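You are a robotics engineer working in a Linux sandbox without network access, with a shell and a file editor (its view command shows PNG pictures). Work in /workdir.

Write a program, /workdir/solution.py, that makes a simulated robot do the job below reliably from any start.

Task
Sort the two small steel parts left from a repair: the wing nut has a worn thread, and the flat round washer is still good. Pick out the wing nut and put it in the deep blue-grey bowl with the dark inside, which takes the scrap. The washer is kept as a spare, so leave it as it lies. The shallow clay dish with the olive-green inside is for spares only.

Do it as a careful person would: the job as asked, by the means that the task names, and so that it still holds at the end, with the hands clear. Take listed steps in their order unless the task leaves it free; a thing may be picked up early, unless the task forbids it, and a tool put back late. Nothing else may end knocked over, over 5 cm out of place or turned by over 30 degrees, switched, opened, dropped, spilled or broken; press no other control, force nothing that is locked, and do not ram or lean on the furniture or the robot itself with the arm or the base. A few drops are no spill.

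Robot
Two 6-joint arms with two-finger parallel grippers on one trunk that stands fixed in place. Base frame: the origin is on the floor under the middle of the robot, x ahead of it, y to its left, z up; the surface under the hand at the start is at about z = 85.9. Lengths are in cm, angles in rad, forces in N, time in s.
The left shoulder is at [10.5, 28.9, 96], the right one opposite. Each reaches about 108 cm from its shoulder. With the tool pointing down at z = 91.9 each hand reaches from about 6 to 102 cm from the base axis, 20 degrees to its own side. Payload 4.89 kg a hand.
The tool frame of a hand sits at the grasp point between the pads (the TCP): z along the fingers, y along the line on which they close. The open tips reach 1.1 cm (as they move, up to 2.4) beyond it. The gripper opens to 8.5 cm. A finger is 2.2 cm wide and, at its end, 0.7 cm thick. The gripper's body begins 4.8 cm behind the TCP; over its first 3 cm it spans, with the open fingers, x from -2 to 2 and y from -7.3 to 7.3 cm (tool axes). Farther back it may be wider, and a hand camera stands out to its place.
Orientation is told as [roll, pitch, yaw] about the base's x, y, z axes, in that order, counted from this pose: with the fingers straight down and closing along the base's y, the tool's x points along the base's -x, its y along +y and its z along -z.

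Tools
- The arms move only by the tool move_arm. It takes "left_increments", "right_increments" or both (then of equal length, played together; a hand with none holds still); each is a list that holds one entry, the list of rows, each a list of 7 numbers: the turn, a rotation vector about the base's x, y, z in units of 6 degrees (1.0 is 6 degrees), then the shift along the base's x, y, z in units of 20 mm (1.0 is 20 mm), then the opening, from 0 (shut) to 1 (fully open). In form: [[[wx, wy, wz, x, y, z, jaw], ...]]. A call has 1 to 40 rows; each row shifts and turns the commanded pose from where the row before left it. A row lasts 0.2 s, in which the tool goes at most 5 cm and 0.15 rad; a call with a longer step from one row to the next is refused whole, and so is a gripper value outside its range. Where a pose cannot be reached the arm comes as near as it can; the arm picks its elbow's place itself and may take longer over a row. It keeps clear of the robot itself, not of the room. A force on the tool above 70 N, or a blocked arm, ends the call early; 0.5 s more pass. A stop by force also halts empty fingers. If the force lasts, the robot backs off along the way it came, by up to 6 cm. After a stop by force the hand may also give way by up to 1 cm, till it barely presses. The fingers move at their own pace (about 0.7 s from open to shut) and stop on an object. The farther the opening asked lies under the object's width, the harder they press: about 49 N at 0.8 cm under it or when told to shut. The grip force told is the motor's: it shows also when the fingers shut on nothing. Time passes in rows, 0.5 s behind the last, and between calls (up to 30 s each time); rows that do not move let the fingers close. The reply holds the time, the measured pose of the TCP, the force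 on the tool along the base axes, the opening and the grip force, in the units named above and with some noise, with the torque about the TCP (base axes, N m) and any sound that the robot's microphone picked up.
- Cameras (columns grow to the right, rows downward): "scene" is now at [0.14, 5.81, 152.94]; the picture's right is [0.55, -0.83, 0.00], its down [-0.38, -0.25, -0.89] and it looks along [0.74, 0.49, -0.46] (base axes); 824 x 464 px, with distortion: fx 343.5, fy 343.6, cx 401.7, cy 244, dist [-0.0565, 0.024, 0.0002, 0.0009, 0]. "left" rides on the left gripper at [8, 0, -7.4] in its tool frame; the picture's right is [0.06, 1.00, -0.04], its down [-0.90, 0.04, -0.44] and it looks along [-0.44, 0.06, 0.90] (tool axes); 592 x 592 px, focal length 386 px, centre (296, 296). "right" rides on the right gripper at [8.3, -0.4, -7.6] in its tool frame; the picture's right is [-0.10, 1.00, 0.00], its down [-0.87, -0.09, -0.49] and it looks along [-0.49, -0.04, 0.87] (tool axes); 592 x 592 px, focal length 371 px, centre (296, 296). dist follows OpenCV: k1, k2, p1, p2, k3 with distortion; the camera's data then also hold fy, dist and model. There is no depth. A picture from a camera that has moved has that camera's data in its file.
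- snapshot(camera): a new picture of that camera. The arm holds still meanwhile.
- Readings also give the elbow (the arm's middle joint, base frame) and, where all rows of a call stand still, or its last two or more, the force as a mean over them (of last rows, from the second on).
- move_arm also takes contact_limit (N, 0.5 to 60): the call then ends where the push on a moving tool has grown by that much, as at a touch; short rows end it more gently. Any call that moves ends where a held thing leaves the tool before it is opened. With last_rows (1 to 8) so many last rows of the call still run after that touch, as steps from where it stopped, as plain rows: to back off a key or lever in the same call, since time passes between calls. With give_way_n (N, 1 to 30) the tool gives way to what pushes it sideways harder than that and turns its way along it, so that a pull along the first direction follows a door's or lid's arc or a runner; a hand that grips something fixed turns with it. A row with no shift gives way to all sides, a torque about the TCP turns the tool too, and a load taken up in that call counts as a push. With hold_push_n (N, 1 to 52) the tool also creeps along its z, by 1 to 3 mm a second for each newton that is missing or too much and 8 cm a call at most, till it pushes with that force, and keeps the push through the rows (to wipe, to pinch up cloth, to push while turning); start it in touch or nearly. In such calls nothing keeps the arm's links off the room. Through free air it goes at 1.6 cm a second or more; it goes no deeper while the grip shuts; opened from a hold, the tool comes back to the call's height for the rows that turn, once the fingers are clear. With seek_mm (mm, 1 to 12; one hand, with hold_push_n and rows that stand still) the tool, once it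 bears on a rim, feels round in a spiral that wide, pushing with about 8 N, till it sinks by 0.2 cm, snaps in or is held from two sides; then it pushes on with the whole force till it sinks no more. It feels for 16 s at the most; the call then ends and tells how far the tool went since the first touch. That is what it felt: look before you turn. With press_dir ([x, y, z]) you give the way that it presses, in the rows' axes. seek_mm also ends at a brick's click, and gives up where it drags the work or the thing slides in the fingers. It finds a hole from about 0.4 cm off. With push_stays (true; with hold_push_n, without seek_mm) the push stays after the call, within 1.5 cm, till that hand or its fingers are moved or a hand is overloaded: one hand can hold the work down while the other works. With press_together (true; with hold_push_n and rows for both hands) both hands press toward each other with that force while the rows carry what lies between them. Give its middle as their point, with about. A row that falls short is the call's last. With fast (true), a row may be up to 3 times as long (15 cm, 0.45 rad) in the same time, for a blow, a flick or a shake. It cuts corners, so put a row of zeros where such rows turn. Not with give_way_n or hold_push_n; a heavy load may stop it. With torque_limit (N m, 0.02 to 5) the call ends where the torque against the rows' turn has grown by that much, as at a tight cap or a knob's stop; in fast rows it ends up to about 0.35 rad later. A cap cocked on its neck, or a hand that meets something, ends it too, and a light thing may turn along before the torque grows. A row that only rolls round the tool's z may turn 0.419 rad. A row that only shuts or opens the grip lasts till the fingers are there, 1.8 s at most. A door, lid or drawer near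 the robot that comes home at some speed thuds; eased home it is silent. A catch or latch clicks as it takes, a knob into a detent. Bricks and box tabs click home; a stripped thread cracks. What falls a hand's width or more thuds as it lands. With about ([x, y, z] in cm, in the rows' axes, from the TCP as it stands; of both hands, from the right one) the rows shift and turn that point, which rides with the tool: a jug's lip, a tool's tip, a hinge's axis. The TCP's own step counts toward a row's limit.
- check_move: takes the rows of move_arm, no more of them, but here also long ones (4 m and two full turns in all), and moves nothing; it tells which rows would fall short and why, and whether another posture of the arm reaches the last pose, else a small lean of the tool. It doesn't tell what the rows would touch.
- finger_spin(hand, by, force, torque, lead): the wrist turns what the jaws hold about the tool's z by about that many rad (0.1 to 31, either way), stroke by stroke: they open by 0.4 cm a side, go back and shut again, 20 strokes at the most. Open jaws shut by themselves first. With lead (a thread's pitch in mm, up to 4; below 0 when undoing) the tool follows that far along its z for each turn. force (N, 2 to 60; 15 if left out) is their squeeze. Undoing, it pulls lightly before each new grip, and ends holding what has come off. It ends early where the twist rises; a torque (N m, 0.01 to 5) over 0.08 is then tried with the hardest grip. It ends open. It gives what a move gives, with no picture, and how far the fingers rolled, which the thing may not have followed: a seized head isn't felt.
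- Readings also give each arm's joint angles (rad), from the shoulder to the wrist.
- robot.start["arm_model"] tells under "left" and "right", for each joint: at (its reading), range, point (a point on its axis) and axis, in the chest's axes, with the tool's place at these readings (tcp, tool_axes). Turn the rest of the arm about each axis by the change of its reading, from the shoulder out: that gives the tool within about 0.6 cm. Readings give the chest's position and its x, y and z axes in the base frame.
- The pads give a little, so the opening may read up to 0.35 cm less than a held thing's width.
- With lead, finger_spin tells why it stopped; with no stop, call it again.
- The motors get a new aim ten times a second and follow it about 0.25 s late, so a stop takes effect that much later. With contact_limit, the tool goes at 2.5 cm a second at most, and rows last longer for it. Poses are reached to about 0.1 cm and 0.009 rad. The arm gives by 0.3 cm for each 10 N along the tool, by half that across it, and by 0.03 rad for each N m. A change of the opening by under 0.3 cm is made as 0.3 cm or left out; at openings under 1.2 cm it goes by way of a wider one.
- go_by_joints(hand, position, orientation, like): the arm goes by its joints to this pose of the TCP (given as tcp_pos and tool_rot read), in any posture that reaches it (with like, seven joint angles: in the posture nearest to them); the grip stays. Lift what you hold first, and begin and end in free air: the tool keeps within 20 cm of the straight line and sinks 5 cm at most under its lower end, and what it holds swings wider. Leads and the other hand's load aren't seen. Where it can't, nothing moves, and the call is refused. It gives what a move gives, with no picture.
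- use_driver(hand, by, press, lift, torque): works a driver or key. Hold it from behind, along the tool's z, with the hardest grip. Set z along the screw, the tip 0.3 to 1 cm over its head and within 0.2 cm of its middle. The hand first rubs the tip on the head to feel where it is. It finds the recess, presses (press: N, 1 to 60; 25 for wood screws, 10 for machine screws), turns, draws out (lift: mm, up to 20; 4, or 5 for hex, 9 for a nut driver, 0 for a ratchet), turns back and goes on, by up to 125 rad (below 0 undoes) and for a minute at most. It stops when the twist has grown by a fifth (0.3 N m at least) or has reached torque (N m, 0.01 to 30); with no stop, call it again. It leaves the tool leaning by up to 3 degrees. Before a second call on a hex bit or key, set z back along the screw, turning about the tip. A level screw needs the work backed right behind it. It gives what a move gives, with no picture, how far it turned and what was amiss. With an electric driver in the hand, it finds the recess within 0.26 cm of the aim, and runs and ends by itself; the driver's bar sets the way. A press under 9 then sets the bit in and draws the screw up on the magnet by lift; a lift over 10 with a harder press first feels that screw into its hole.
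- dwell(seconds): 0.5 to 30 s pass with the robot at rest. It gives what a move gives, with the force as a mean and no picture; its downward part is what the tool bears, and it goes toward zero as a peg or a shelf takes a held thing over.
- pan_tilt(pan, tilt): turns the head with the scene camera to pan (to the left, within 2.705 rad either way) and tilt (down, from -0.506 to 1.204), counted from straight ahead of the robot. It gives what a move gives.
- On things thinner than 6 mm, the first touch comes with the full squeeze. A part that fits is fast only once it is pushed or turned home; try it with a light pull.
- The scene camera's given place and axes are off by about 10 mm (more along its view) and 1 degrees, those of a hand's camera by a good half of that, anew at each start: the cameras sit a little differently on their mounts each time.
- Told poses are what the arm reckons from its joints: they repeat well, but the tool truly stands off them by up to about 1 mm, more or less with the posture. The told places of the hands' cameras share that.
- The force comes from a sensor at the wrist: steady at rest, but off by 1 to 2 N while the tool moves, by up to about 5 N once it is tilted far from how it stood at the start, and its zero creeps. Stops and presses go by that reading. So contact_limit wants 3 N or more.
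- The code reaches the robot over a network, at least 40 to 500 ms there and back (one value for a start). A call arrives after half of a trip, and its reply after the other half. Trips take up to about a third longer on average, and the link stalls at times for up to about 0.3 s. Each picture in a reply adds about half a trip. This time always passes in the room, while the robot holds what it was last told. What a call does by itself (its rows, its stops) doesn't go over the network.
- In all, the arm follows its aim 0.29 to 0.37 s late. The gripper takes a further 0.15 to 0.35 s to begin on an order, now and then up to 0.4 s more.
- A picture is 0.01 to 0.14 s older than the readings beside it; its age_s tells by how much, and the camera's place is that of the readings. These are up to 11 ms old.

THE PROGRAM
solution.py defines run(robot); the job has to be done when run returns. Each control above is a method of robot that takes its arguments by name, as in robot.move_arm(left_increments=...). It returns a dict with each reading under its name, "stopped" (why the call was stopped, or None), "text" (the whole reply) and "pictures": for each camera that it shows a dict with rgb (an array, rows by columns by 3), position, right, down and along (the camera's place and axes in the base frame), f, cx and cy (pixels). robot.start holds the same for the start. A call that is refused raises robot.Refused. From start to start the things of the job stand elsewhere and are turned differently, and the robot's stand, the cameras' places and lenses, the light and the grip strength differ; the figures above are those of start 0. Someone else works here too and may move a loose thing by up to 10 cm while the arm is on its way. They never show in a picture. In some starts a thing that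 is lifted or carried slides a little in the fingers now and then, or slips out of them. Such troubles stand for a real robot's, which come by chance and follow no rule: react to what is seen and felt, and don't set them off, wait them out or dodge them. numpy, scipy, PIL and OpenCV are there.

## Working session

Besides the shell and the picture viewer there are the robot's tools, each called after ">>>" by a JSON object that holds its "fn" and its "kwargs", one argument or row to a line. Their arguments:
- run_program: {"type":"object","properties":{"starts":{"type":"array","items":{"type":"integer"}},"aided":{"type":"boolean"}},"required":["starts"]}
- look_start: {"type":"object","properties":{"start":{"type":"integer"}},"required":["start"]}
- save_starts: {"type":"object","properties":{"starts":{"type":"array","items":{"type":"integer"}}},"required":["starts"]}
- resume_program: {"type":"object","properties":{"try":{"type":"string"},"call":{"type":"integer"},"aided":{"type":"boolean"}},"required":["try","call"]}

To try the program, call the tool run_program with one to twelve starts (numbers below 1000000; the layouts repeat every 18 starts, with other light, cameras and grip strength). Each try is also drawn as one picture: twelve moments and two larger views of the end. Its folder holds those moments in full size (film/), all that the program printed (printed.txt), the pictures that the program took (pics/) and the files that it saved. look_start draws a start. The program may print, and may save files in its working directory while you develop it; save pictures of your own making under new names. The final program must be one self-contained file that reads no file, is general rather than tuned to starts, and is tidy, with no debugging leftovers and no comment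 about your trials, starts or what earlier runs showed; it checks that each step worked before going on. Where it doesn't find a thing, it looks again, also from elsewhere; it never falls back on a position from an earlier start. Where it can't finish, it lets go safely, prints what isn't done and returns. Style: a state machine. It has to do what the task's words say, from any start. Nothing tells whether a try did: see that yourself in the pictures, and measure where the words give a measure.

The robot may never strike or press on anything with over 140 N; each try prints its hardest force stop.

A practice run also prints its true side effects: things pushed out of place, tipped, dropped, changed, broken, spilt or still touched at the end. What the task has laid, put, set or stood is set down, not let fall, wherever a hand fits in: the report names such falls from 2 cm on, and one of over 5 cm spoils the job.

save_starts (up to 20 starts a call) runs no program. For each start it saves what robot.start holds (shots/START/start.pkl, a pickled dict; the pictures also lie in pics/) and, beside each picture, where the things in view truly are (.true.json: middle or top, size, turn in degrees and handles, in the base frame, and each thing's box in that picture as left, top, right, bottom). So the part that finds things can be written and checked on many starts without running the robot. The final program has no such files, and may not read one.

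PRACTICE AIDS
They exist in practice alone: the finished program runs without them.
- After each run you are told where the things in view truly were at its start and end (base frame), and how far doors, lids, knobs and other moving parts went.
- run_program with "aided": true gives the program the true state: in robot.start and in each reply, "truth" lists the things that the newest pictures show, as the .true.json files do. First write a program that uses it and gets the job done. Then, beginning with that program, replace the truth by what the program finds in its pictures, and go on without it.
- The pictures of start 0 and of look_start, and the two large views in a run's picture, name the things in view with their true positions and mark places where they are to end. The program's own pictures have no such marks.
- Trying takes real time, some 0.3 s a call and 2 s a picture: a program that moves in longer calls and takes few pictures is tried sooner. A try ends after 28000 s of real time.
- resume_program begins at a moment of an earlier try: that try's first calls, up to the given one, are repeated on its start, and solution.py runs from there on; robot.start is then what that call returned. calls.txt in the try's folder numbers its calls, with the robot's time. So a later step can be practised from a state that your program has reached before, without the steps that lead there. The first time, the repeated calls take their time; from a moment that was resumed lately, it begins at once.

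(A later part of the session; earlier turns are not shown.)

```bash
        self.tool_length = np.linalg.norm(wrist - model["tcp"])
        self.most_roll = np.abs(model["range"][6]).min() - 0.05

    @property
    def pose(self):
        angles = self.reading[self.side + "_tool_rot"]
        return Pose(np.array(self.reading[self.side + "_tcp_pos"], float),
                    Rotation.from_euler("xyz", angles).as_matrix() @ self.TOOL_DOWN)

    @property
    def opening(self):
        return float(np.clip(self.reading[self.side + "_grip_width"], 0, FULL_OPENING))

    @property
    def holding(self):
        return self.asked_opening == 0 and self.opening > 0.15

    def wrist_frame(self, position, pointing):
        """The wrist's centre, the normal of the arm's plane and the wrist link's direction."""
        wrist = position - self.tool_length * pointing
        x, y, _ = wrist - self.shoulder
        normal = level(np.arctan2(y, x) + np.arccos(np.clip(self.offset / np.hypot(x, y), -1, 1)))
        return wrist, normal, unit(np.cross(pointing, normal))

    def roll(self, pose):
        """The last joint's angle at a pose, up to its sign."""
        link = self.wrist_frame(pose.position, pose.axes[:, 2])[2]
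        return np.arctan2(link @ pose.axes[:, 1], -link @ pose.axes[:, 0])

    def reaches(self, pose, spare=0.0):
        wrist, normal, link = self.wrist_frame(pose.position, pose.axes[:, 2])
        stretch = np.linalg.norm(wrist - self.wrist_length * link - self.offset * normal - self.shoulder)
        return stretch < self.length - 0.3 - spare and abs(self.roll(pose)) < self.most_roll - 0.1 * spare

    def wrist_points(self, pose):
        """Points round the lower side of the wrist's housings and of the forearm's end."""
        wrist, normal, link = self.wrist_frame(pose.position, pose.axes[:, 2])
        knuckle = wrist - self.wrist_length * link
        centres = np.array([wrist, knuckle - 3 * link, knuckle - 1.1 * self.offset * normal])
        shell = 4.8 * np.vstack([circle(6), -UP])
        return (centres[:, None] + shell).reshape(-1, 3)

    def between(self, start, goal, pace):
        """Poses on a straight line, one per row; the last joint never passes its stop."""
        first, last = self.roll(start), self.roll(goal)
        count = int(np.linalg.norm(goal.position - start.position) / pace) + 1
        while True:
            poses = []
            for share in np.arange(1, count + 1) / count:
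                position = start.position + share * (goal.position - start.position)
                z = unit((1 - share) * start.axes[:, 2] + share * goal.axes[:, 2])
                x = turn(-z * (first + share * (last - first))) @ -self.wrist_frame(position, z)[2]
                poses.append(Pose(position, np.column_stack([x, np.cross(z, x), z])))
            sharpest = np.linalg.norm(self.turns([start] + poses), axis=1).max()
            if sharpest <= self.MOST_TURN:
                return poses
            count = int(count * sharpest / self.MOST_TURN) + 1

    @staticmethod
    def turns(poses):
        return Rotation.from_matrix([b.axes @ a.axes.T for a, b in zip(poses, poses[1:])]).as_rotvec()

    def path(self, waypoints, pace):
        poses = [self.pose]
        for goal in waypoints:
            poses += self.between(poses[-1], goal, pace)
        return poses

    def play(self, steps, **options):
        """Send rows of turn and shift; returns why the robot stopped early, or None."""
        rows = np.c_[steps, np.full(len(steps), self.asked_opening / FULL_OPENING)]
        for first in range(0, len(rows), self.MOST_ROWS):
            options[self.side + "_increments"] = [rows[first:first + self.MOST_ROWS].tolist()]
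            self.reading = self.robot.move_arm(**options)
            if self.reading["stopped"]:
                return self.reading["stopped"]
        return None

    def follow(self, waypoints, pace, **options):
        poses = self.path(waypoints, pace)
        poses.append(poses[-1])
        shifts = np.diff([pose.position for pose in poses], axis=0)
        return self.play(np.c_[self.turns(poses) / (6 * DEG), shifts / 2], **options)

    def go(self, *waypoints, pace=3.0):
        """Move through free air, and make sure of having arrived."""
        for remaining in (waypoints, waypoints[-1:]):
            stopped = self.follow(remaining, pace)
            if stopped:
                raise Setback(stopped)
            miss = np.linalg.norm(self.pose.position - waypoints[-1].position)
            if miss < 0.4:
                return
        raise Setback(f"the {self.side} hand stayed {miss:.1f} cm short of its goal")

    def feel_down(self, goal, tolerance):
        """Sink gently to a pose; returns how far above it a touch ended the move.

        A touch that comes earlier than the tolerance counts only if it repeats.
        """
        gap = np.inf
        for _ in range(4):
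            stopped = self.follow([goal], 0.25, contact_limit=4)
            before, gap = gap, self.pose.position[2] - goal.position[2]
            if not stopped or gap < tolerance or before - gap < 0.2:
                break
        return gap

    def grip(self, opening):
        self.asked_opening = min(opening, FULL_OPENING)
        self.play(np.zeros((3, 6)))

    def look(self):
        picture = self.robot.snapshot(camera=self.side)["pictures"][self.side]
        return View(picture, self.mount, self.pose, self.opening)


EOF
cat > p3_plan.py <<'EOF'
# ---------------------------------------------------------------- planning

class Worktop:
    """What has been seen of the counter and of the things on it."""
    CLUTTER_HEIGHT, CLUTTER_BERTH = 24.0, 8.0

    def __init__(self, dish, bowl):
        self.dish, self.bowl, self.washer = dish, bowl, None
        self.chart = self.room = None

    @property
    def height(self):
        return self.dish.foot

    @property
    def nut_span(self):
        return 0.57 * self.dish.radius

    def chart_clutter(self, views):
        """Map how far each place is from anything that no view showed as counter, dish or bowl."""
        self.chart = Grid(at_height((self.dish.centre + self.bowl.centre) / 2, self.height), 50, 2)
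        seen = np.zeros((self.chart.size, self.chart.size), bool)
        bare = np.zeros_like(seen)
        for view in views:
            top, shown = view.rectify(self.chart)
            for vessel in (self.dish, self.bowl):
                shown &= cv2.dilate(vessel.shadow(view, self.chart), np.ones((7, 7))) == 0
            seen |= shown
            bare |= shown & is_bare(top)
        clutter = ndimage.binary_opening(seen & ~bare, np.ones((4, 4)))
        self.room = ndimage.distance_transform_edt(~clutter) / self.chart.scale

    def room_at(self, points):
        column, row = np.moveaxis(self.chart.pixels(points), -1, 0)
        return ndimage.map_coordinates(self.room, [row, column], order=1, mode="nearest")

    def crowding(self, points):
        """From 0 when all points keep well away from the clutter, to 1 when one is over it."""
        near = np.clip(1 - self.room_at(points) / self.CLUTTER_BERTH, 0, 1) ** 2
        low = np.clip((self.height + self.CLUTTER_HEIGHT - points[:, 2]) / 8, 0, 1)
        return (near * low).max()

    def surface(self, points, margin=0.0):
        return np.maximum(self.height, np.maximum(self.dish.surface(points, margin),
                                                  self.bowl.surface(points, margin)))

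    def clearance(self, points, margin):
        """Least height of the points over what lies within the margin round them."""
        surface = self.surface(points, margin)
        if self.washer is not None:
            over = apart(points, self.washer.place) < self.washer.radius + margin
            surface = np.maximum(surface, over * (self.washer.place[2] + self.washer.thickness + 0.1))
        return (points[:, 2] - surface).min()

    def ground(self, point):
        """The point on which a small part at this place would rest."""
        floors = [vessel.floor[2] for vessel in (self.dish, self.bowl) if vessel.holds(point)]
        return at_height(point, max(floors, default=self.height))

    def nuts_in(self, view, near, within, count):
        """Matches of the wing nut in the dish, in the bowl or on the bare counter, the best first."""
        def allowed(grid):
            points = grid.points()
            outside = self.room_at(points) > 1
            inside = np.zeros_like(outside)
            for vessel in (self.dish, self.bowl):
                outside &= vessel.shadow(view, grid) == 0
                through_mouth = apart(view.cast(points, vessel.centre[2]), vessel.centre) < vessel.radius
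                inside |= vessel.holds(points) & through_mouth
            return outside | inside

        spots = busy_spots(view, near, within, self.washer, allowed, count)
        nuts = [match_nut(view, self.ground(spot), self.nut_span, self.washer) for spot in spots]
        return sorted(nuts, key=lambda nut: -nut.score)


def cheapest(options, surcharge):
    """The best plan among (cost, plan) pairs; surcharge is added lazily, and is inf for a bad plan."""
    best, least = None, np.inf
    for cost, plan in sorted(options, key=lambda option: option[0]):
        if cost >= least:
            break
        cost += surcharge(plan)
        if cost < least:
            best, least = plan, cost
    DBG['cost'] = least
    return best


@dataclass(frozen=True)
class Grasp:
    pose: Pose
    opening: float


class Planner:
    """Chooses poses and routes that an arm reaches and that keep it off the other things."""
    HEADINGS = np.arange(-180, 180, 5) * DEG
    TILTS = np.arange(3, 48, 4) * DEG
    HOVER = 3.2
    SPARE_REACH = 0.5

    def __init__(self, arm, worktop):
        self.arm, self.worktop = arm, worktop

    def body(self, pose, opening, load=()):
        tool = np.vstack([hand_points(round(opening, 1)), np.reshape(load, (-1, 3))])
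        return np.vstack([pose.to_base(tool), self.arm.wrist_points(pose)])

    def surcharge(self, pose, opening, margin, clearance, headroom):
        """Cost of standing at a pose from which the hand can still rise by the headroom."""
        if not all(self.arm.reaches(pose.shifted(rise * UP), self.SPARE_REACH) for rise in (headroom, 0)):
            return np.inf
        body = self.body(pose, opening)
        return 6 * self.worktop.crowding(body) if self.worktop.clearance(body, margin) > clearance else np.inf

    def leans(self, position):
        """Headings and tilts that nearly reach a place, with a cost for the wrist's turn."""
        roll = self.arm.roll(self.arm.pose)
        for heading, tilt in product(self.HEADINGS, self.TILTS):
            pose = Pose.leaning(position, heading, tilt)
            if self.arm.reaches(pose, spare=-6):
                yield 0.3 * abs(self.arm.roll(pose) - roll), heading, tilt

    def lookout(self, target, height, tilt_wanted, aside=0.0):
        """A pose at some height over a target from which the camera has it in plain view."""
        options = []
        for cost, heading, tilt in self.leans(target + height * UP - 0.3 * height * level(0.0)):
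            back = 3 + max(0, height * np.tan(tilt - 20 * DEG) - 1)
            for side in (0, -2.5, 2.5):
                position = target + height * UP - back * level(heading) + (aside + side) * level(heading + 90 * DEG)
                options.append((cost + ((tilt - tilt_wanted) / (12 * DEG)) ** 2 + 0.1 * abs(side),
                                Pose.leaning(position, heading, tilt)))
        return cheapest(options, lambda pose: self.surcharge(pose, FULL_OPENING, 1.5, 1.5, 0))

    def grasps(self, nut):
        """Ways to take the nut, with their costs: best across its wings, low, and with room to spare."""
        points = np.vstack(nut.parts()) - nut.place
        upright = nut.rest == "base"
        for cost, heading, tilt in self.leans(nut.place + 6 * UP):
            ahead, across = level(heading), level(heading + 90 * DEG)
            skew = np.arcsin(abs(np.sin(heading - nut.yaw)))
            cost += 8 * np.sin(skew) ** 2 + (((tilt - 20 * DEG) if upright else tilt) / (28 * DEG)) ** 2
            widths = points @ across
            middle = nut.place + across * (widths.max() + widths.min()) / 2
            if skew > 60 * DEG:
                middle = middle + ahead * (points[[widths.argmin(), widths.argmax()]] @ ahead).mean()
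            # The pads' lowest corner goes a little short of the nut, so that their faces bite on it.
            corner = Pose.leaning(np.zeros(3), heading, tilt).to_base(np.array([-PAD_HALF_WIDTH, 0, tip_reach(1.2)]))
            bite = (min(0.5 / np.tan(tilt), 2 * PAD_HALF_WIDTH) - 0.5 * np.tan(tilt)) / 2
            pose = Pose.leaning(middle - bite * ahead - corner, heading, tilt)
            for gap, rise, slide in product((0.8, 0.5, 0.25), (0.08, 0.42), (0, -0.4, 0.4, -1, 1)):
                yield (cost + 3 * (0.8 - gap) ** 2 + 6 * rise + 4 * slide ** 2,
                       Grasp(pose.shifted(rise * UP + slide * ahead), np.ptp(widths) + 2 * gap))

    def grasp(self, nut):
        return cheapest(self.grasps(nut), lambda grasp: self.surcharge(grasp.pose, grasp.opening, 0.25, 0, self.HOVER))

    def set_down(self, load, opening):
        """The pose at which the load (points in the tool frame) rests in the middle of the bowl."""
        bowl, options = self.worktop.bowl, []
        tips = np.vstack([load, hand_points(round(self.arm.opening, 1))])
        for cost, heading, tilt in self.leans(bowl.centre + 4 * UP):
            pose = Pose.leaning(np.zeros(3), heading, tilt)
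            foot = at_height(pose.to_base(load).mean(axis=0), pose.to_base(tips)[:, 2].min())
            for slide in (0, -1.2, 1.2):
                options.append((cost + ((tilt - self.arm.pose.tilt) / (20 * DEG)) ** 2 + 0.5 * abs(slide),
                                pose.shifted(bowl.floor - foot + slide * level(heading))))
        headroom = self.rim_headroom
        return cheapest(options, lambda pose: self.surcharge(pose, opening, 0.8, -0.3, headroom))

    @property
    def rim_headroom(self):
        """The rise that takes a hand from the bowl's floor to clear of its rim."""
        bowl = self.worktop.bowl
        return bowl.centre[2] - bowl.floor[2] + 1.5

    def route(self, goal, opening, load=()):
        """Waypoints to a goal: straight if that is free, else higher up or nearer to the robot."""
        start, over_rim = self.arm.pose, self.worktop.bowl.centre[2] + 4.2
        routes = [[goal]]
        for z, first, second in product((over_rim, over_rim + 4), (0, 4, 9, 14), (0, 4, 9)):
            routes.append([pose.shifted([-back, 0, max(0, z - pose.position[2])])
                           for pose, back in ((start, first), (goal, second))] + [goal])

        def length(route):
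            return np.linalg.norm(np.diff([pose.position for pose in [start] + route], axis=0), axis=1).sum()

        def clearance(pose):
            return self.worktop.clearance(self.body(pose, opening, load), 0.2)

        wanted = min(1.0, clearance(start) - 0.1, clearance(goal) - 0.1)

        def surcharge(route):
            poses = self.arm.path(route, 1.0)[1:]
            if not all(self.arm.reaches(pose) and clearance(pose) > wanted for pose in poses):
                return np.inf
            bodies = [self.body(pose, opening, load) for pose in poses]
            tight = sum(self.worktop.clearance(body, 1.5) < 1.0 for body in bodies)
            crowding = [self.worktop.crowding(body) for body in bodies]
            return 3 * tight + 30 * max(crowding) + 30 * np.mean(crowding)

        return cheapest([(length(route), route) for route in routes], surcharge)


EOF
cat > p4_job.py <<'EOF'
# ---------------------------------------------------------------- the job

class State(Enum):
    SURVEY = auto()
    CHANGE_HANDS = auto()
    MEASURE = auto()
    INSPECT = auto()
    SEARCH = auto()
    APPROACH = auto()
    GRASP = auto()
    CARRY = auto()
    SET_DOWN = auto()
    VERIFY = auto()
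    RECOVER = auto()
    FINISH = auto()
    GIVE_UP = auto()
    END = auto()


class Job:
    """The state machine. Each state is a method that returns the next state."""
    MOST_VISITS = 14
    # Side and heading of the hand for the first looks, counted toward its own side.
    STATIONS = ((10, 5 * DEG), (0, 15 * DEG), (14, 35 * DEG), (-2, -15 * DEG), (8, -25 * DEG), (16, 55 * DEG))
    STATION_X, STATION_TILT = 52.0, 55 * DEG
    PARKING_X, PARKING_Y = 38.0, 30.0
    LIKELY, CERTAIN = 0.26, 0.33

    def __init__(self, robot):
        self.robot = robot
        self.arm, self.other = Arm(robot, "left"), Arm(robot, "right")
        self.worktop = self.planner = None
        self.views, self.sightings = [], []
        self.nut = self.plan = self.load = self.resting = self.unconfirmed = None
        self.lead, self.leads, self.places_to_search, self.dismissed = None, [], [], []
        self.released = False
        self.visits = Counter()
        self.trouble = ""

    def run(self):
        state = State.SURVEY
        while state is not State.END:
            self.visits[state] += 1
            if self.visits[state] > self.MOST_VISITS:
                state = self.fail(f"the step {state.name} did not succeed. {self.trouble}")
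            try:
                state = getattr(self, state.name.lower())()
            except (Setback, self.robot.Refused) as setback:
                print(f"{state.name}: {setback}")
                self.trouble = str(setback)
                state = State.END if state in (State.FINISH, State.GIVE_UP) else State.RECOVER

    def fail(self, reason):
        self.trouble = reason
        return State.GIVE_UP

    def travel(self, goal, opening=None):
        """Go to a pose by a free route; an empty hand takes the given opening where there is room."""
        arm, load = self.arm, self.load if self.arm.holding else ()
        if opening is not None and opening < arm.opening:
            arm.grip(opening)
        route = None if goal is None else self.planner.route(goal, arm.opening, load)
        if route is None:
            raise Setback("the hand has no free way to where it is needed")
        arm.go(*route, pace=2.0 if arm.holding else 2.5)
        if opening is not None and opening > arm.asked_opening:
            arm.grip(opening)

    def look_at(self, target, height, tilt, aside=0.0):
        self.travel(self.planner.lookout(target, height, tilt, aside), None if self.arm.holding else FULL_OPENING)
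        return self.arm.look()

    def track(self, view, vessel, within=13):
        """Update a vessel's place from a view; tells whether the view shows it."""
        sighting = find_rim(view, vessel.ware, vessel.centre, within, (vessel.radius - 0.3, vessel.radius + 0.3))
        if sighting is None:
            return False
        centre, radius = sighting.circle_at(vessel.centre[2])
        if abs(radius / vessel.radius - 1) > 0.07:
            return False
        vessel.centre = centre
        return True

    def update(self, view):
        """Take note of where the view shows the dish, the bowl and the washer now."""
        worktop = self.worktop
        self.track(view, worktop.bowl)
        if self.track(view, worktop.dish):
            worktop.washer = find_washer(view, worktop.dish) or worktop.washer

    def start_search(self, around):
        dish, bowl = self.worktop.dish.floor, self.worktop.bowl.floor
        middle = (dish + bowl) / 2
        places = [around, dish, bowl, middle] + [middle + [-16, y, 0] for y in (0, -18, 12)]
        self.places_to_search = [self.worktop.ground(place) for place in places]
        self.leads, self.dismissed = [], []
        return State.SEARCH

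    def survey(self):
        """From high up, find the dish in two views, which gives the counter's height, and the bowl."""
        arm, other = self.arm, self.other
        other.go(Pose(np.array([self.PARKING_X, other.sign * self.PARKING_Y, other.home.position[2]]), other.home.axes))
        height = arm.home.position[2]
        ahead = np.array([self.STATION_X + 30, 0, height - 28])
        arm.asked_opening = FULL_OPENING
        self.views, self.sightings = [], []
        for side, heading in self.STATIONS:
            station = np.array([self.STATION_X, arm.sign * side, height])
            arm.go(Pose.leaning(station, arm.sign * heading, self.STATION_TILT))
            self.views.append(arm.look())
            sighting = find_rim(self.views[-1], DISH, ahead, 45, (4, 10))
            self.sightings += [sighting] if sighting else []
            if len(self.sightings) < 2:
                continue
            dish = Vessel.triangulated(DISH, self.sightings)
            if dish is None:
                self.sightings = self.sightings[-1:]
                continue
            sighting = find_rim(self.views[-1], BOWL, dish.centre + 3 * UP, 45, (0.9 * dish.radius, 1.4 * dish.radius))
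            if sighting is not None:
                self.worktop = Worktop(dish, Vessel.standing(BOWL, sighting, dish.foot))
                self.worktop.chart_clutter(self.views)
                self.planner = Planner(arm, self.worktop)
                self.bowl_sighting = sighting
                better = self.stretch(other) < self.stretch(arm) - 2
                return State.CHANGE_HANDS if better and not self.visits[State.CHANGE_HANDS] else State.MEASURE
        return self.fail("the dish and the bowl were not both found")

    def stretch(self, arm):
        return max(apart(vessel.centre, arm.shoulder) for vessel in (self.worktop.dish, self.worktop.bowl))

    def change_hands(self):
        self.withdraw()
        self.arm, self.other, self.planner = self.other, self.arm, None
        return State.SURVEY

    def withdraw(self):
        """Draw the hand back and up, to the free front of the counter."""
        pose = self.arm.pose
        if self.planner is not None and pose.position[2] < self.worktop.height + 20:
            self.travel(self.views[0].pose)

    def measure(self):
        """Come closer to the dish, and fit the camera's mount and the dish's height."""
        worktop = self.worktop
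        fitted = False
        for height, tilt, aside in ((16, 45 * DEG, 0), (9, 28 * DEG, 0), (13, 40 * DEG, -4), (13, 40 * DEG, 4)):
            dish = worktop.dish
            self.views.append(self.look_at(dish.floor, height, tilt, aside))
            fitted = fitted or fit_mount_shift(self.views)
            sighting = find_rim(self.views[-1], DISH, dish.centre, 13, (0.8 * dish.radius, 1.2 * dish.radius))
            if sighting is None:
                continue
            self.sightings.append(sighting)
            dish = Vessel.triangulated(DISH, self.sightings) if fitted else worktop.dish
            if dish is None:
                self.sightings = [sighting]
                worktop.dish.centre = sighting.circle_at(worktop.dish.centre[2])[0]
                continue
            worktop.dish, worktop.bowl = dish, Vessel.standing(BOWL, self.bowl_sighting, dish.foot)
            worktop.chart_clutter(self.views)
            if fitted and height < 16 and len(self.sightings) > 2:
                self.lead = dish.floor if self.nut is None else worktop.ground(self.nut.place)
                return State.INSPECT
        raise Setback("the dish could not be measured from close by")

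    def inspect(self):
        """Look closely at the place where the nut should be, and find how it lies."""
        worktop = self.worktop
        for aside in (0, 4):
            view = self.look_at(self.lead, 9 if worktop.dish.holds(self.lead) else 11, 28 * DEG, aside)
            self.update(view)
            nut = best_of(worktop.nuts_in(view, self.lead, 6, 3))
            if nut is not None and nut.score > self.CERTAIN:
                self.nut = nut
                return State.FINISH if worktop.bowl.holds(nut.place) else State.APPROACH
        if not self.places_to_search and not self.dismissed:
            self.start_search(self.lead)
        self.dismissed.append(self.lead)
        return State.SEARCH

    def search(self):
        """Look over the dish, the bowl and the counter for anything like the nut."""
        while not self.leads and self.places_to_search:
            place = self.places_to_search.pop(0)
            view = self.look_at(place, 15, 32 * DEG)
            self.update(view)
            self.leads = [nut.place for nut in self.worktop.nuts_in(view, place, 20, 6) if nut.score > self.LIKELY
                          and all(apart(nut.place, spot) > 1.5 for spot in self.dismissed)][:2]
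        if self.leads:
            self.lead = self.leads.pop(0)
            return State.INSPECT
        if self.released:
            return self.fail("the wing nut was let go on the bowl's floor, but could not be seen afterwards")
        return self.fail("the wing nut was not found")

    def approach(self):
        """Bring the fingers just over the nut, and see that it is still there."""
        self.plan = self.planner.grasp(self.nut)
        if self.plan is None:
            if self.visits[State.CHANGE_HANDS] < 2:
                return State.CHANGE_HANDS
            return self.fail("the wing nut lies where neither hand can take it")
        self.travel(self.plan.pose.shifted(Planner.HOVER * UP), self.plan.opening)
        seen = match_nut(self.arm.look(), self.nut.place, self.worktop.nut_span, self.worktop.washer)
        still_there = seen.score > self.LIKELY and apart(seen.place, self.nut.place) < 0.4
        found_twice = self.unconfirmed is not None and apart(self.unconfirmed, self.nut.place) < 0.4
        self.lead = self.unconfirmed = self.nut.place
        return State.GRASP if still_there or found_twice else State.INSPECT

    def grasp(self):
        arm, goal = self.arm, self.plan.pose
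        gap = arm.feel_down(goal, 0.3)
        if gap > 0.45:
            raise Setback(f"the fingers met something {gap:.1f} cm above the grasp")
        if arm.reading["stopped"]:
            arm.go(arm.pose.shifted(0.15 * UP))
        arm.grip(0)
        if not arm.holding:
            raise Setback("the fingers shut on nothing")
        self.load = arm.pose.to_tool(np.vstack(self.nut.parts()))
        self.released, self.places_to_search, self.dismissed = False, [], []
        arm.go(goal.shifted(Planner.HOVER * UP), pace=1.0)
        return State.CARRY

    def check_grip(self):
        if not self.arm.holding:
            raise Setback("the wing nut slipped out of the fingers")

    def carry(self):
        """Bring the nut over the bowl, and see that the bowl is still under it."""
        arm, bowl = self.arm, self.worktop.bowl
        self.check_grip()
        self.resting = self.planner.set_down(self.load, arm.opening + RELEASE_GAP)
        if self.resting is None:
            return self.fail("the hand cannot reach into the bowl")
        self.travel(self.resting.shifted(self.planner.rim_headroom * UP))
        self.check_grip()
        expected = bowl.centre
        if self.track(arm.look(), bowl):
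            if apart(bowl.centre, expected) > 0.6:
                return State.CARRY
            self.resting = self.resting.shifted(bowl.centre - expected)
            return State.SET_DOWN
        for aside in (0, -8, 8):
            if self.track(self.look_at(bowl.floor, 17, 45 * DEG, aside), bowl, within=25):
                return State.CARRY
        return self.fail("the bowl was not found again")

    def set_down(self):
        """Lower the nut until it touches the bowl's floor, let go, and rise."""
        arm = self.arm
        gap = arm.feel_down(self.resting.shifted(-0.4 * UP), 0.9)
        if gap > 2.5:
            raise Setback(f"the hand met something {gap:.1f} cm above the bowl's floor")
        self.check_grip()
        held = arm.opening
        arm.grip(held + RELEASE_GAP)
        if arm.opening < held + RELEASE_GAP / 2:
            raise Setback("the fingers did not open")
        self.released = True
        arm.go(self.resting.shifted(self.planner.rim_headroom * UP), pace=1.5)
        return State.VERIFY

    def verify(self):
        self.lead = self.worktop.bowl.floor
        return State.INSPECT

    def recover(self):
        """After a setback: ease the hand up, then go on from what it holds and what is known."""
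        arm = self.arm
        arm.grip(arm.asked_opening)
        if self.planner is None or self.lead is None:
            self.withdraw()
            return State.SURVEY
        where = arm.pose.position
        if not arm.holding and arm.opening < 2:
            arm.grip(2)
        rise = self.worktop.bowl.centre[2] + 4 - where[2]
        while rise > 0.5 and not arm.reaches(arm.pose.shifted(rise * UP)):
            rise -= 0.5
        if rise > 0.5:
            arm.go(arm.pose.shifted(rise * UP), pace=1.0)
        return State.CARRY if arm.holding else self.start_search(where)

    def finish(self):
        print("The wing nut is in the bowl." if self.released else "The wing nut slipped and fell into the bowl.")
        self.withdraw()
        return State.END

    def give_up(self):
        """Put back what the hand holds, clear the work, and say what is left."""
        print(f"Not done: the wing nut is not known to be in the bowl, because {self.trouble}")
        arm = self.arm
        if arm.holding:
            self.travel(self.plan.pose.shifted(Planner.HOVER * UP))
            arm.feel_down(self.plan.pose, 0.5)
            arm.grip(self.plan.opening)
            arm.go(self.plan.pose.shifted(Planner.HOVER * UP), pace=1.0)
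        self.withdraw()
        return State.END


def run(robot):
    Job(robot).run()
EOF
sed -i 's/^PAD_CORNER = 0.3/PAD_CORNER = 0.3\nRELEASE_GAP = 1.5/' p0_head.py
cat > build_see.sh <<'EOF'
(cat p0_head.py; echo "DBG={}"; cat p1_see.py p2_move.py p3_plan.py p4_job.py) > see.py
EOF
sh build_see.sh
python3 - <<'EOF'
t=open('t_rim.py').read(); t=t[:t.index('def prep')]+'''def prep(log):
    m=Mount()
    def op(k): return 3.4 if k=='hover' else 3.8 if k.startswith(('hover','touch')) else 1.3 if k.startswith(('lift','before','over')) else 8.5
    V={r['tag']:View(r['pictures']['left'],m,Pose(*toolpose(log[0],r['pictures']['left'])),op(r['tag'])) for r in log[1:]}
    P={r['tag']:r for r in log[1:]}
    assert fit_mount_shift([V['survey1'],V['survey2'],V['mid']])
    T={}
    for r in log[::-1]: T.update(truth(r))
    d=T['clay dish']; c=np.r_[d['centre'][:2],d['foot_top_z'][1]]
    ks=('survey1','survey2','mid','near')
    S=[find_rim(V[k],DISH,c,3,(5,8)) for k in ks]
    D=Vessel.triangulated(DISH,[s for s in S if s])
    B=Vessel.standing(BOWL,find_rim(V['survey2'],BOWL,D.centre+3*UP,45,(.9*D.radius,1.4*D.radius)),D.foot)
    W=Worktop(D,B); W.chart_clutter([V[k] for k in ks]); W.washer=find_washer(V['near'],D)
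    return V,P,T,W
'''
open('t_rim.py','w').write(t)
EOF
cat > t_nut.py <<'EOF'
from t_rim import *
for n,log in logs(sys.argv[1]):
    V,P,T,W=prep(log)
    J=Job.__new__(Job); J.worktop=W
    o=f"{n[9:]:3}"
    for k,v in V.items():
        t=truth(P[k]).get('wing nut')
        if k in('lift','over','before'):
            N=W.nuts_in(v,W.dish.floor if k=='lift' else W.bowl.floor,6,3); o+=f" | EMPTY {N[0].score:.2f}{N[0].rest[0]}"
        if t is None or not k.startswith(('near','hover','after','midC')): continue
        c=np.r_[t['centre'][:2],t['foot_top_z'][0]]
        J.update(v); DBG['busy']=[]
        t0=time.time()
        if k.startswith('hover'): Ns=[match_nut(v,c,W.nut_span,W.washer)]
        elif k.startswith('mid'): Ns=W.nuts_in(v,c,20,6)
        else: Ns=W.nuts_in(v,W.dish.floor if k=='near' else c,6,3)
        good=[x for x in Ns if apart(x.place,c)<1.1]; bad=[x for x in Ns if apart(x.place,c)>2.8]
        o+=f" | {k} "+(f"{good[0].score:.2f}{good[0].rest[0]}" if good else "MISS")+(f"/{bad[0].score:.2f}{bad[0].rest[0]}" if bad else "")+(" b%.2f,%.2f"%tuple(DBG['busy'][:2]) if DBG['busy'] and k[-1] in '12DB' else '')
    print(o)
print(time.time()-t0)
EOF
time python3 t_nut.py '00[45]_*'
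```

```text
13  | near 0.60b/0.13w | hover 0.52b | EMPTY 0.30w | EMPTY 0.09t | EMPTY 0.31w | after 0.71b
14  | near 0.69b/0.14s | hover 0.60b | EMPTY 0.29w | EMPTY 0.13b | EMPTY 0.32w | after 0.69b
15  | near 0.68b | hover 0.57b | EMPTY 0.26t | EMPTY 0.27w | EMPTY 0.28w | after 0.66b/0.16s
16  | near 0.51b | hover 0.51b | EMPTY 0.34w | EMPTY 0.12w | EMPTY 0.30w | after 0.65b
17  | near 0.69b | hover 0.45b | EMPTY 0.32w | EMPTY 0.19b | EMPTY 0.30w | after 0.67b
19  | near 0.60b | hover 0.61b | EMPTY 0.27w | EMPTY 0.14b | EMPTY 0.29b | after 0.67b
22  | near 0.65b/0.15t | hover 0.59b | EMPTY 0.31b | EMPTY 0.15w | EMPTY 0.32b | after 0.62b
23  | near 0.65b/0.22t | hover 0.61b | EMPTY 0.42b | EMPTY 0.31w | EMPTY 0.36w | after 0.74b/0.22s
24  | near 0.62b | hover 0.60b | EMPTY 0.25t | midC1 0.41b/0.41w b0.39,0.26 | nearC1 0.54b/0.31b b0.33,0.14 | hoverC1 0.52b | midC2 MISS/0.39w b0.36,0.30 | nearC2 0.56b/0.26w b0.37,0.11 | hoverC2 0.36w | nearD 0.51s/0.21b b0.31,0.14 | hoverD 0.57s | nearB 0.34w b0.44,0.16
26  | near 0.59b/0.14t | hover 0.50b | EMPTY 0.26t | midC1 0.53s/0.26w b0.47,0.21 | nearC1 0.52s b0.44,0.16 | hoverC1 0.31s | midC2 0.40s/0.28s b0.25,0.24 | nearC2 0.39s b0.29,0.17 | hoverC2 0.42s | nearD 0.57s/0.14w b0.34,0.14 | hoverD 0.63s | nearB 0.20t b0.22,0.15
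33  | near 0.67b | hover 0.55b | EMPTY 0.24w | midC1 0.66t/0.24w b0.52,0.21 | nearC1 0.54s b0.42,0.17 | hoverC1 0.47t | midC2 0.63t/0.33w b0.51,0.22 | nearC2 0.52s b0.41,0.19 | hoverC2 0.52t | nearD 0.52s b0.43,0.17 | hoverD 0.42t | nearB 0.54t b0.36,0.17
35  | near 0.66b | hover 0.56b | EMPTY 0.29t | midC1 0.51s/0.28b b0.45,0.22 | nearC1 0.44s b0.43,0.25 | hoverC1 0.49s | midC2 0.51s/0.41b b0.41,0.28 | nearC2 0.41s b0.33,0.25 | hoverC2 0.31s | nearD 0.69t b0.49,0.23 | hoverD 0.34t | nearB 0.47s b0.46,0.27
2.7524328231811523
real	4m43.164s
user	4m42.244s
sys	0m0.790s
```

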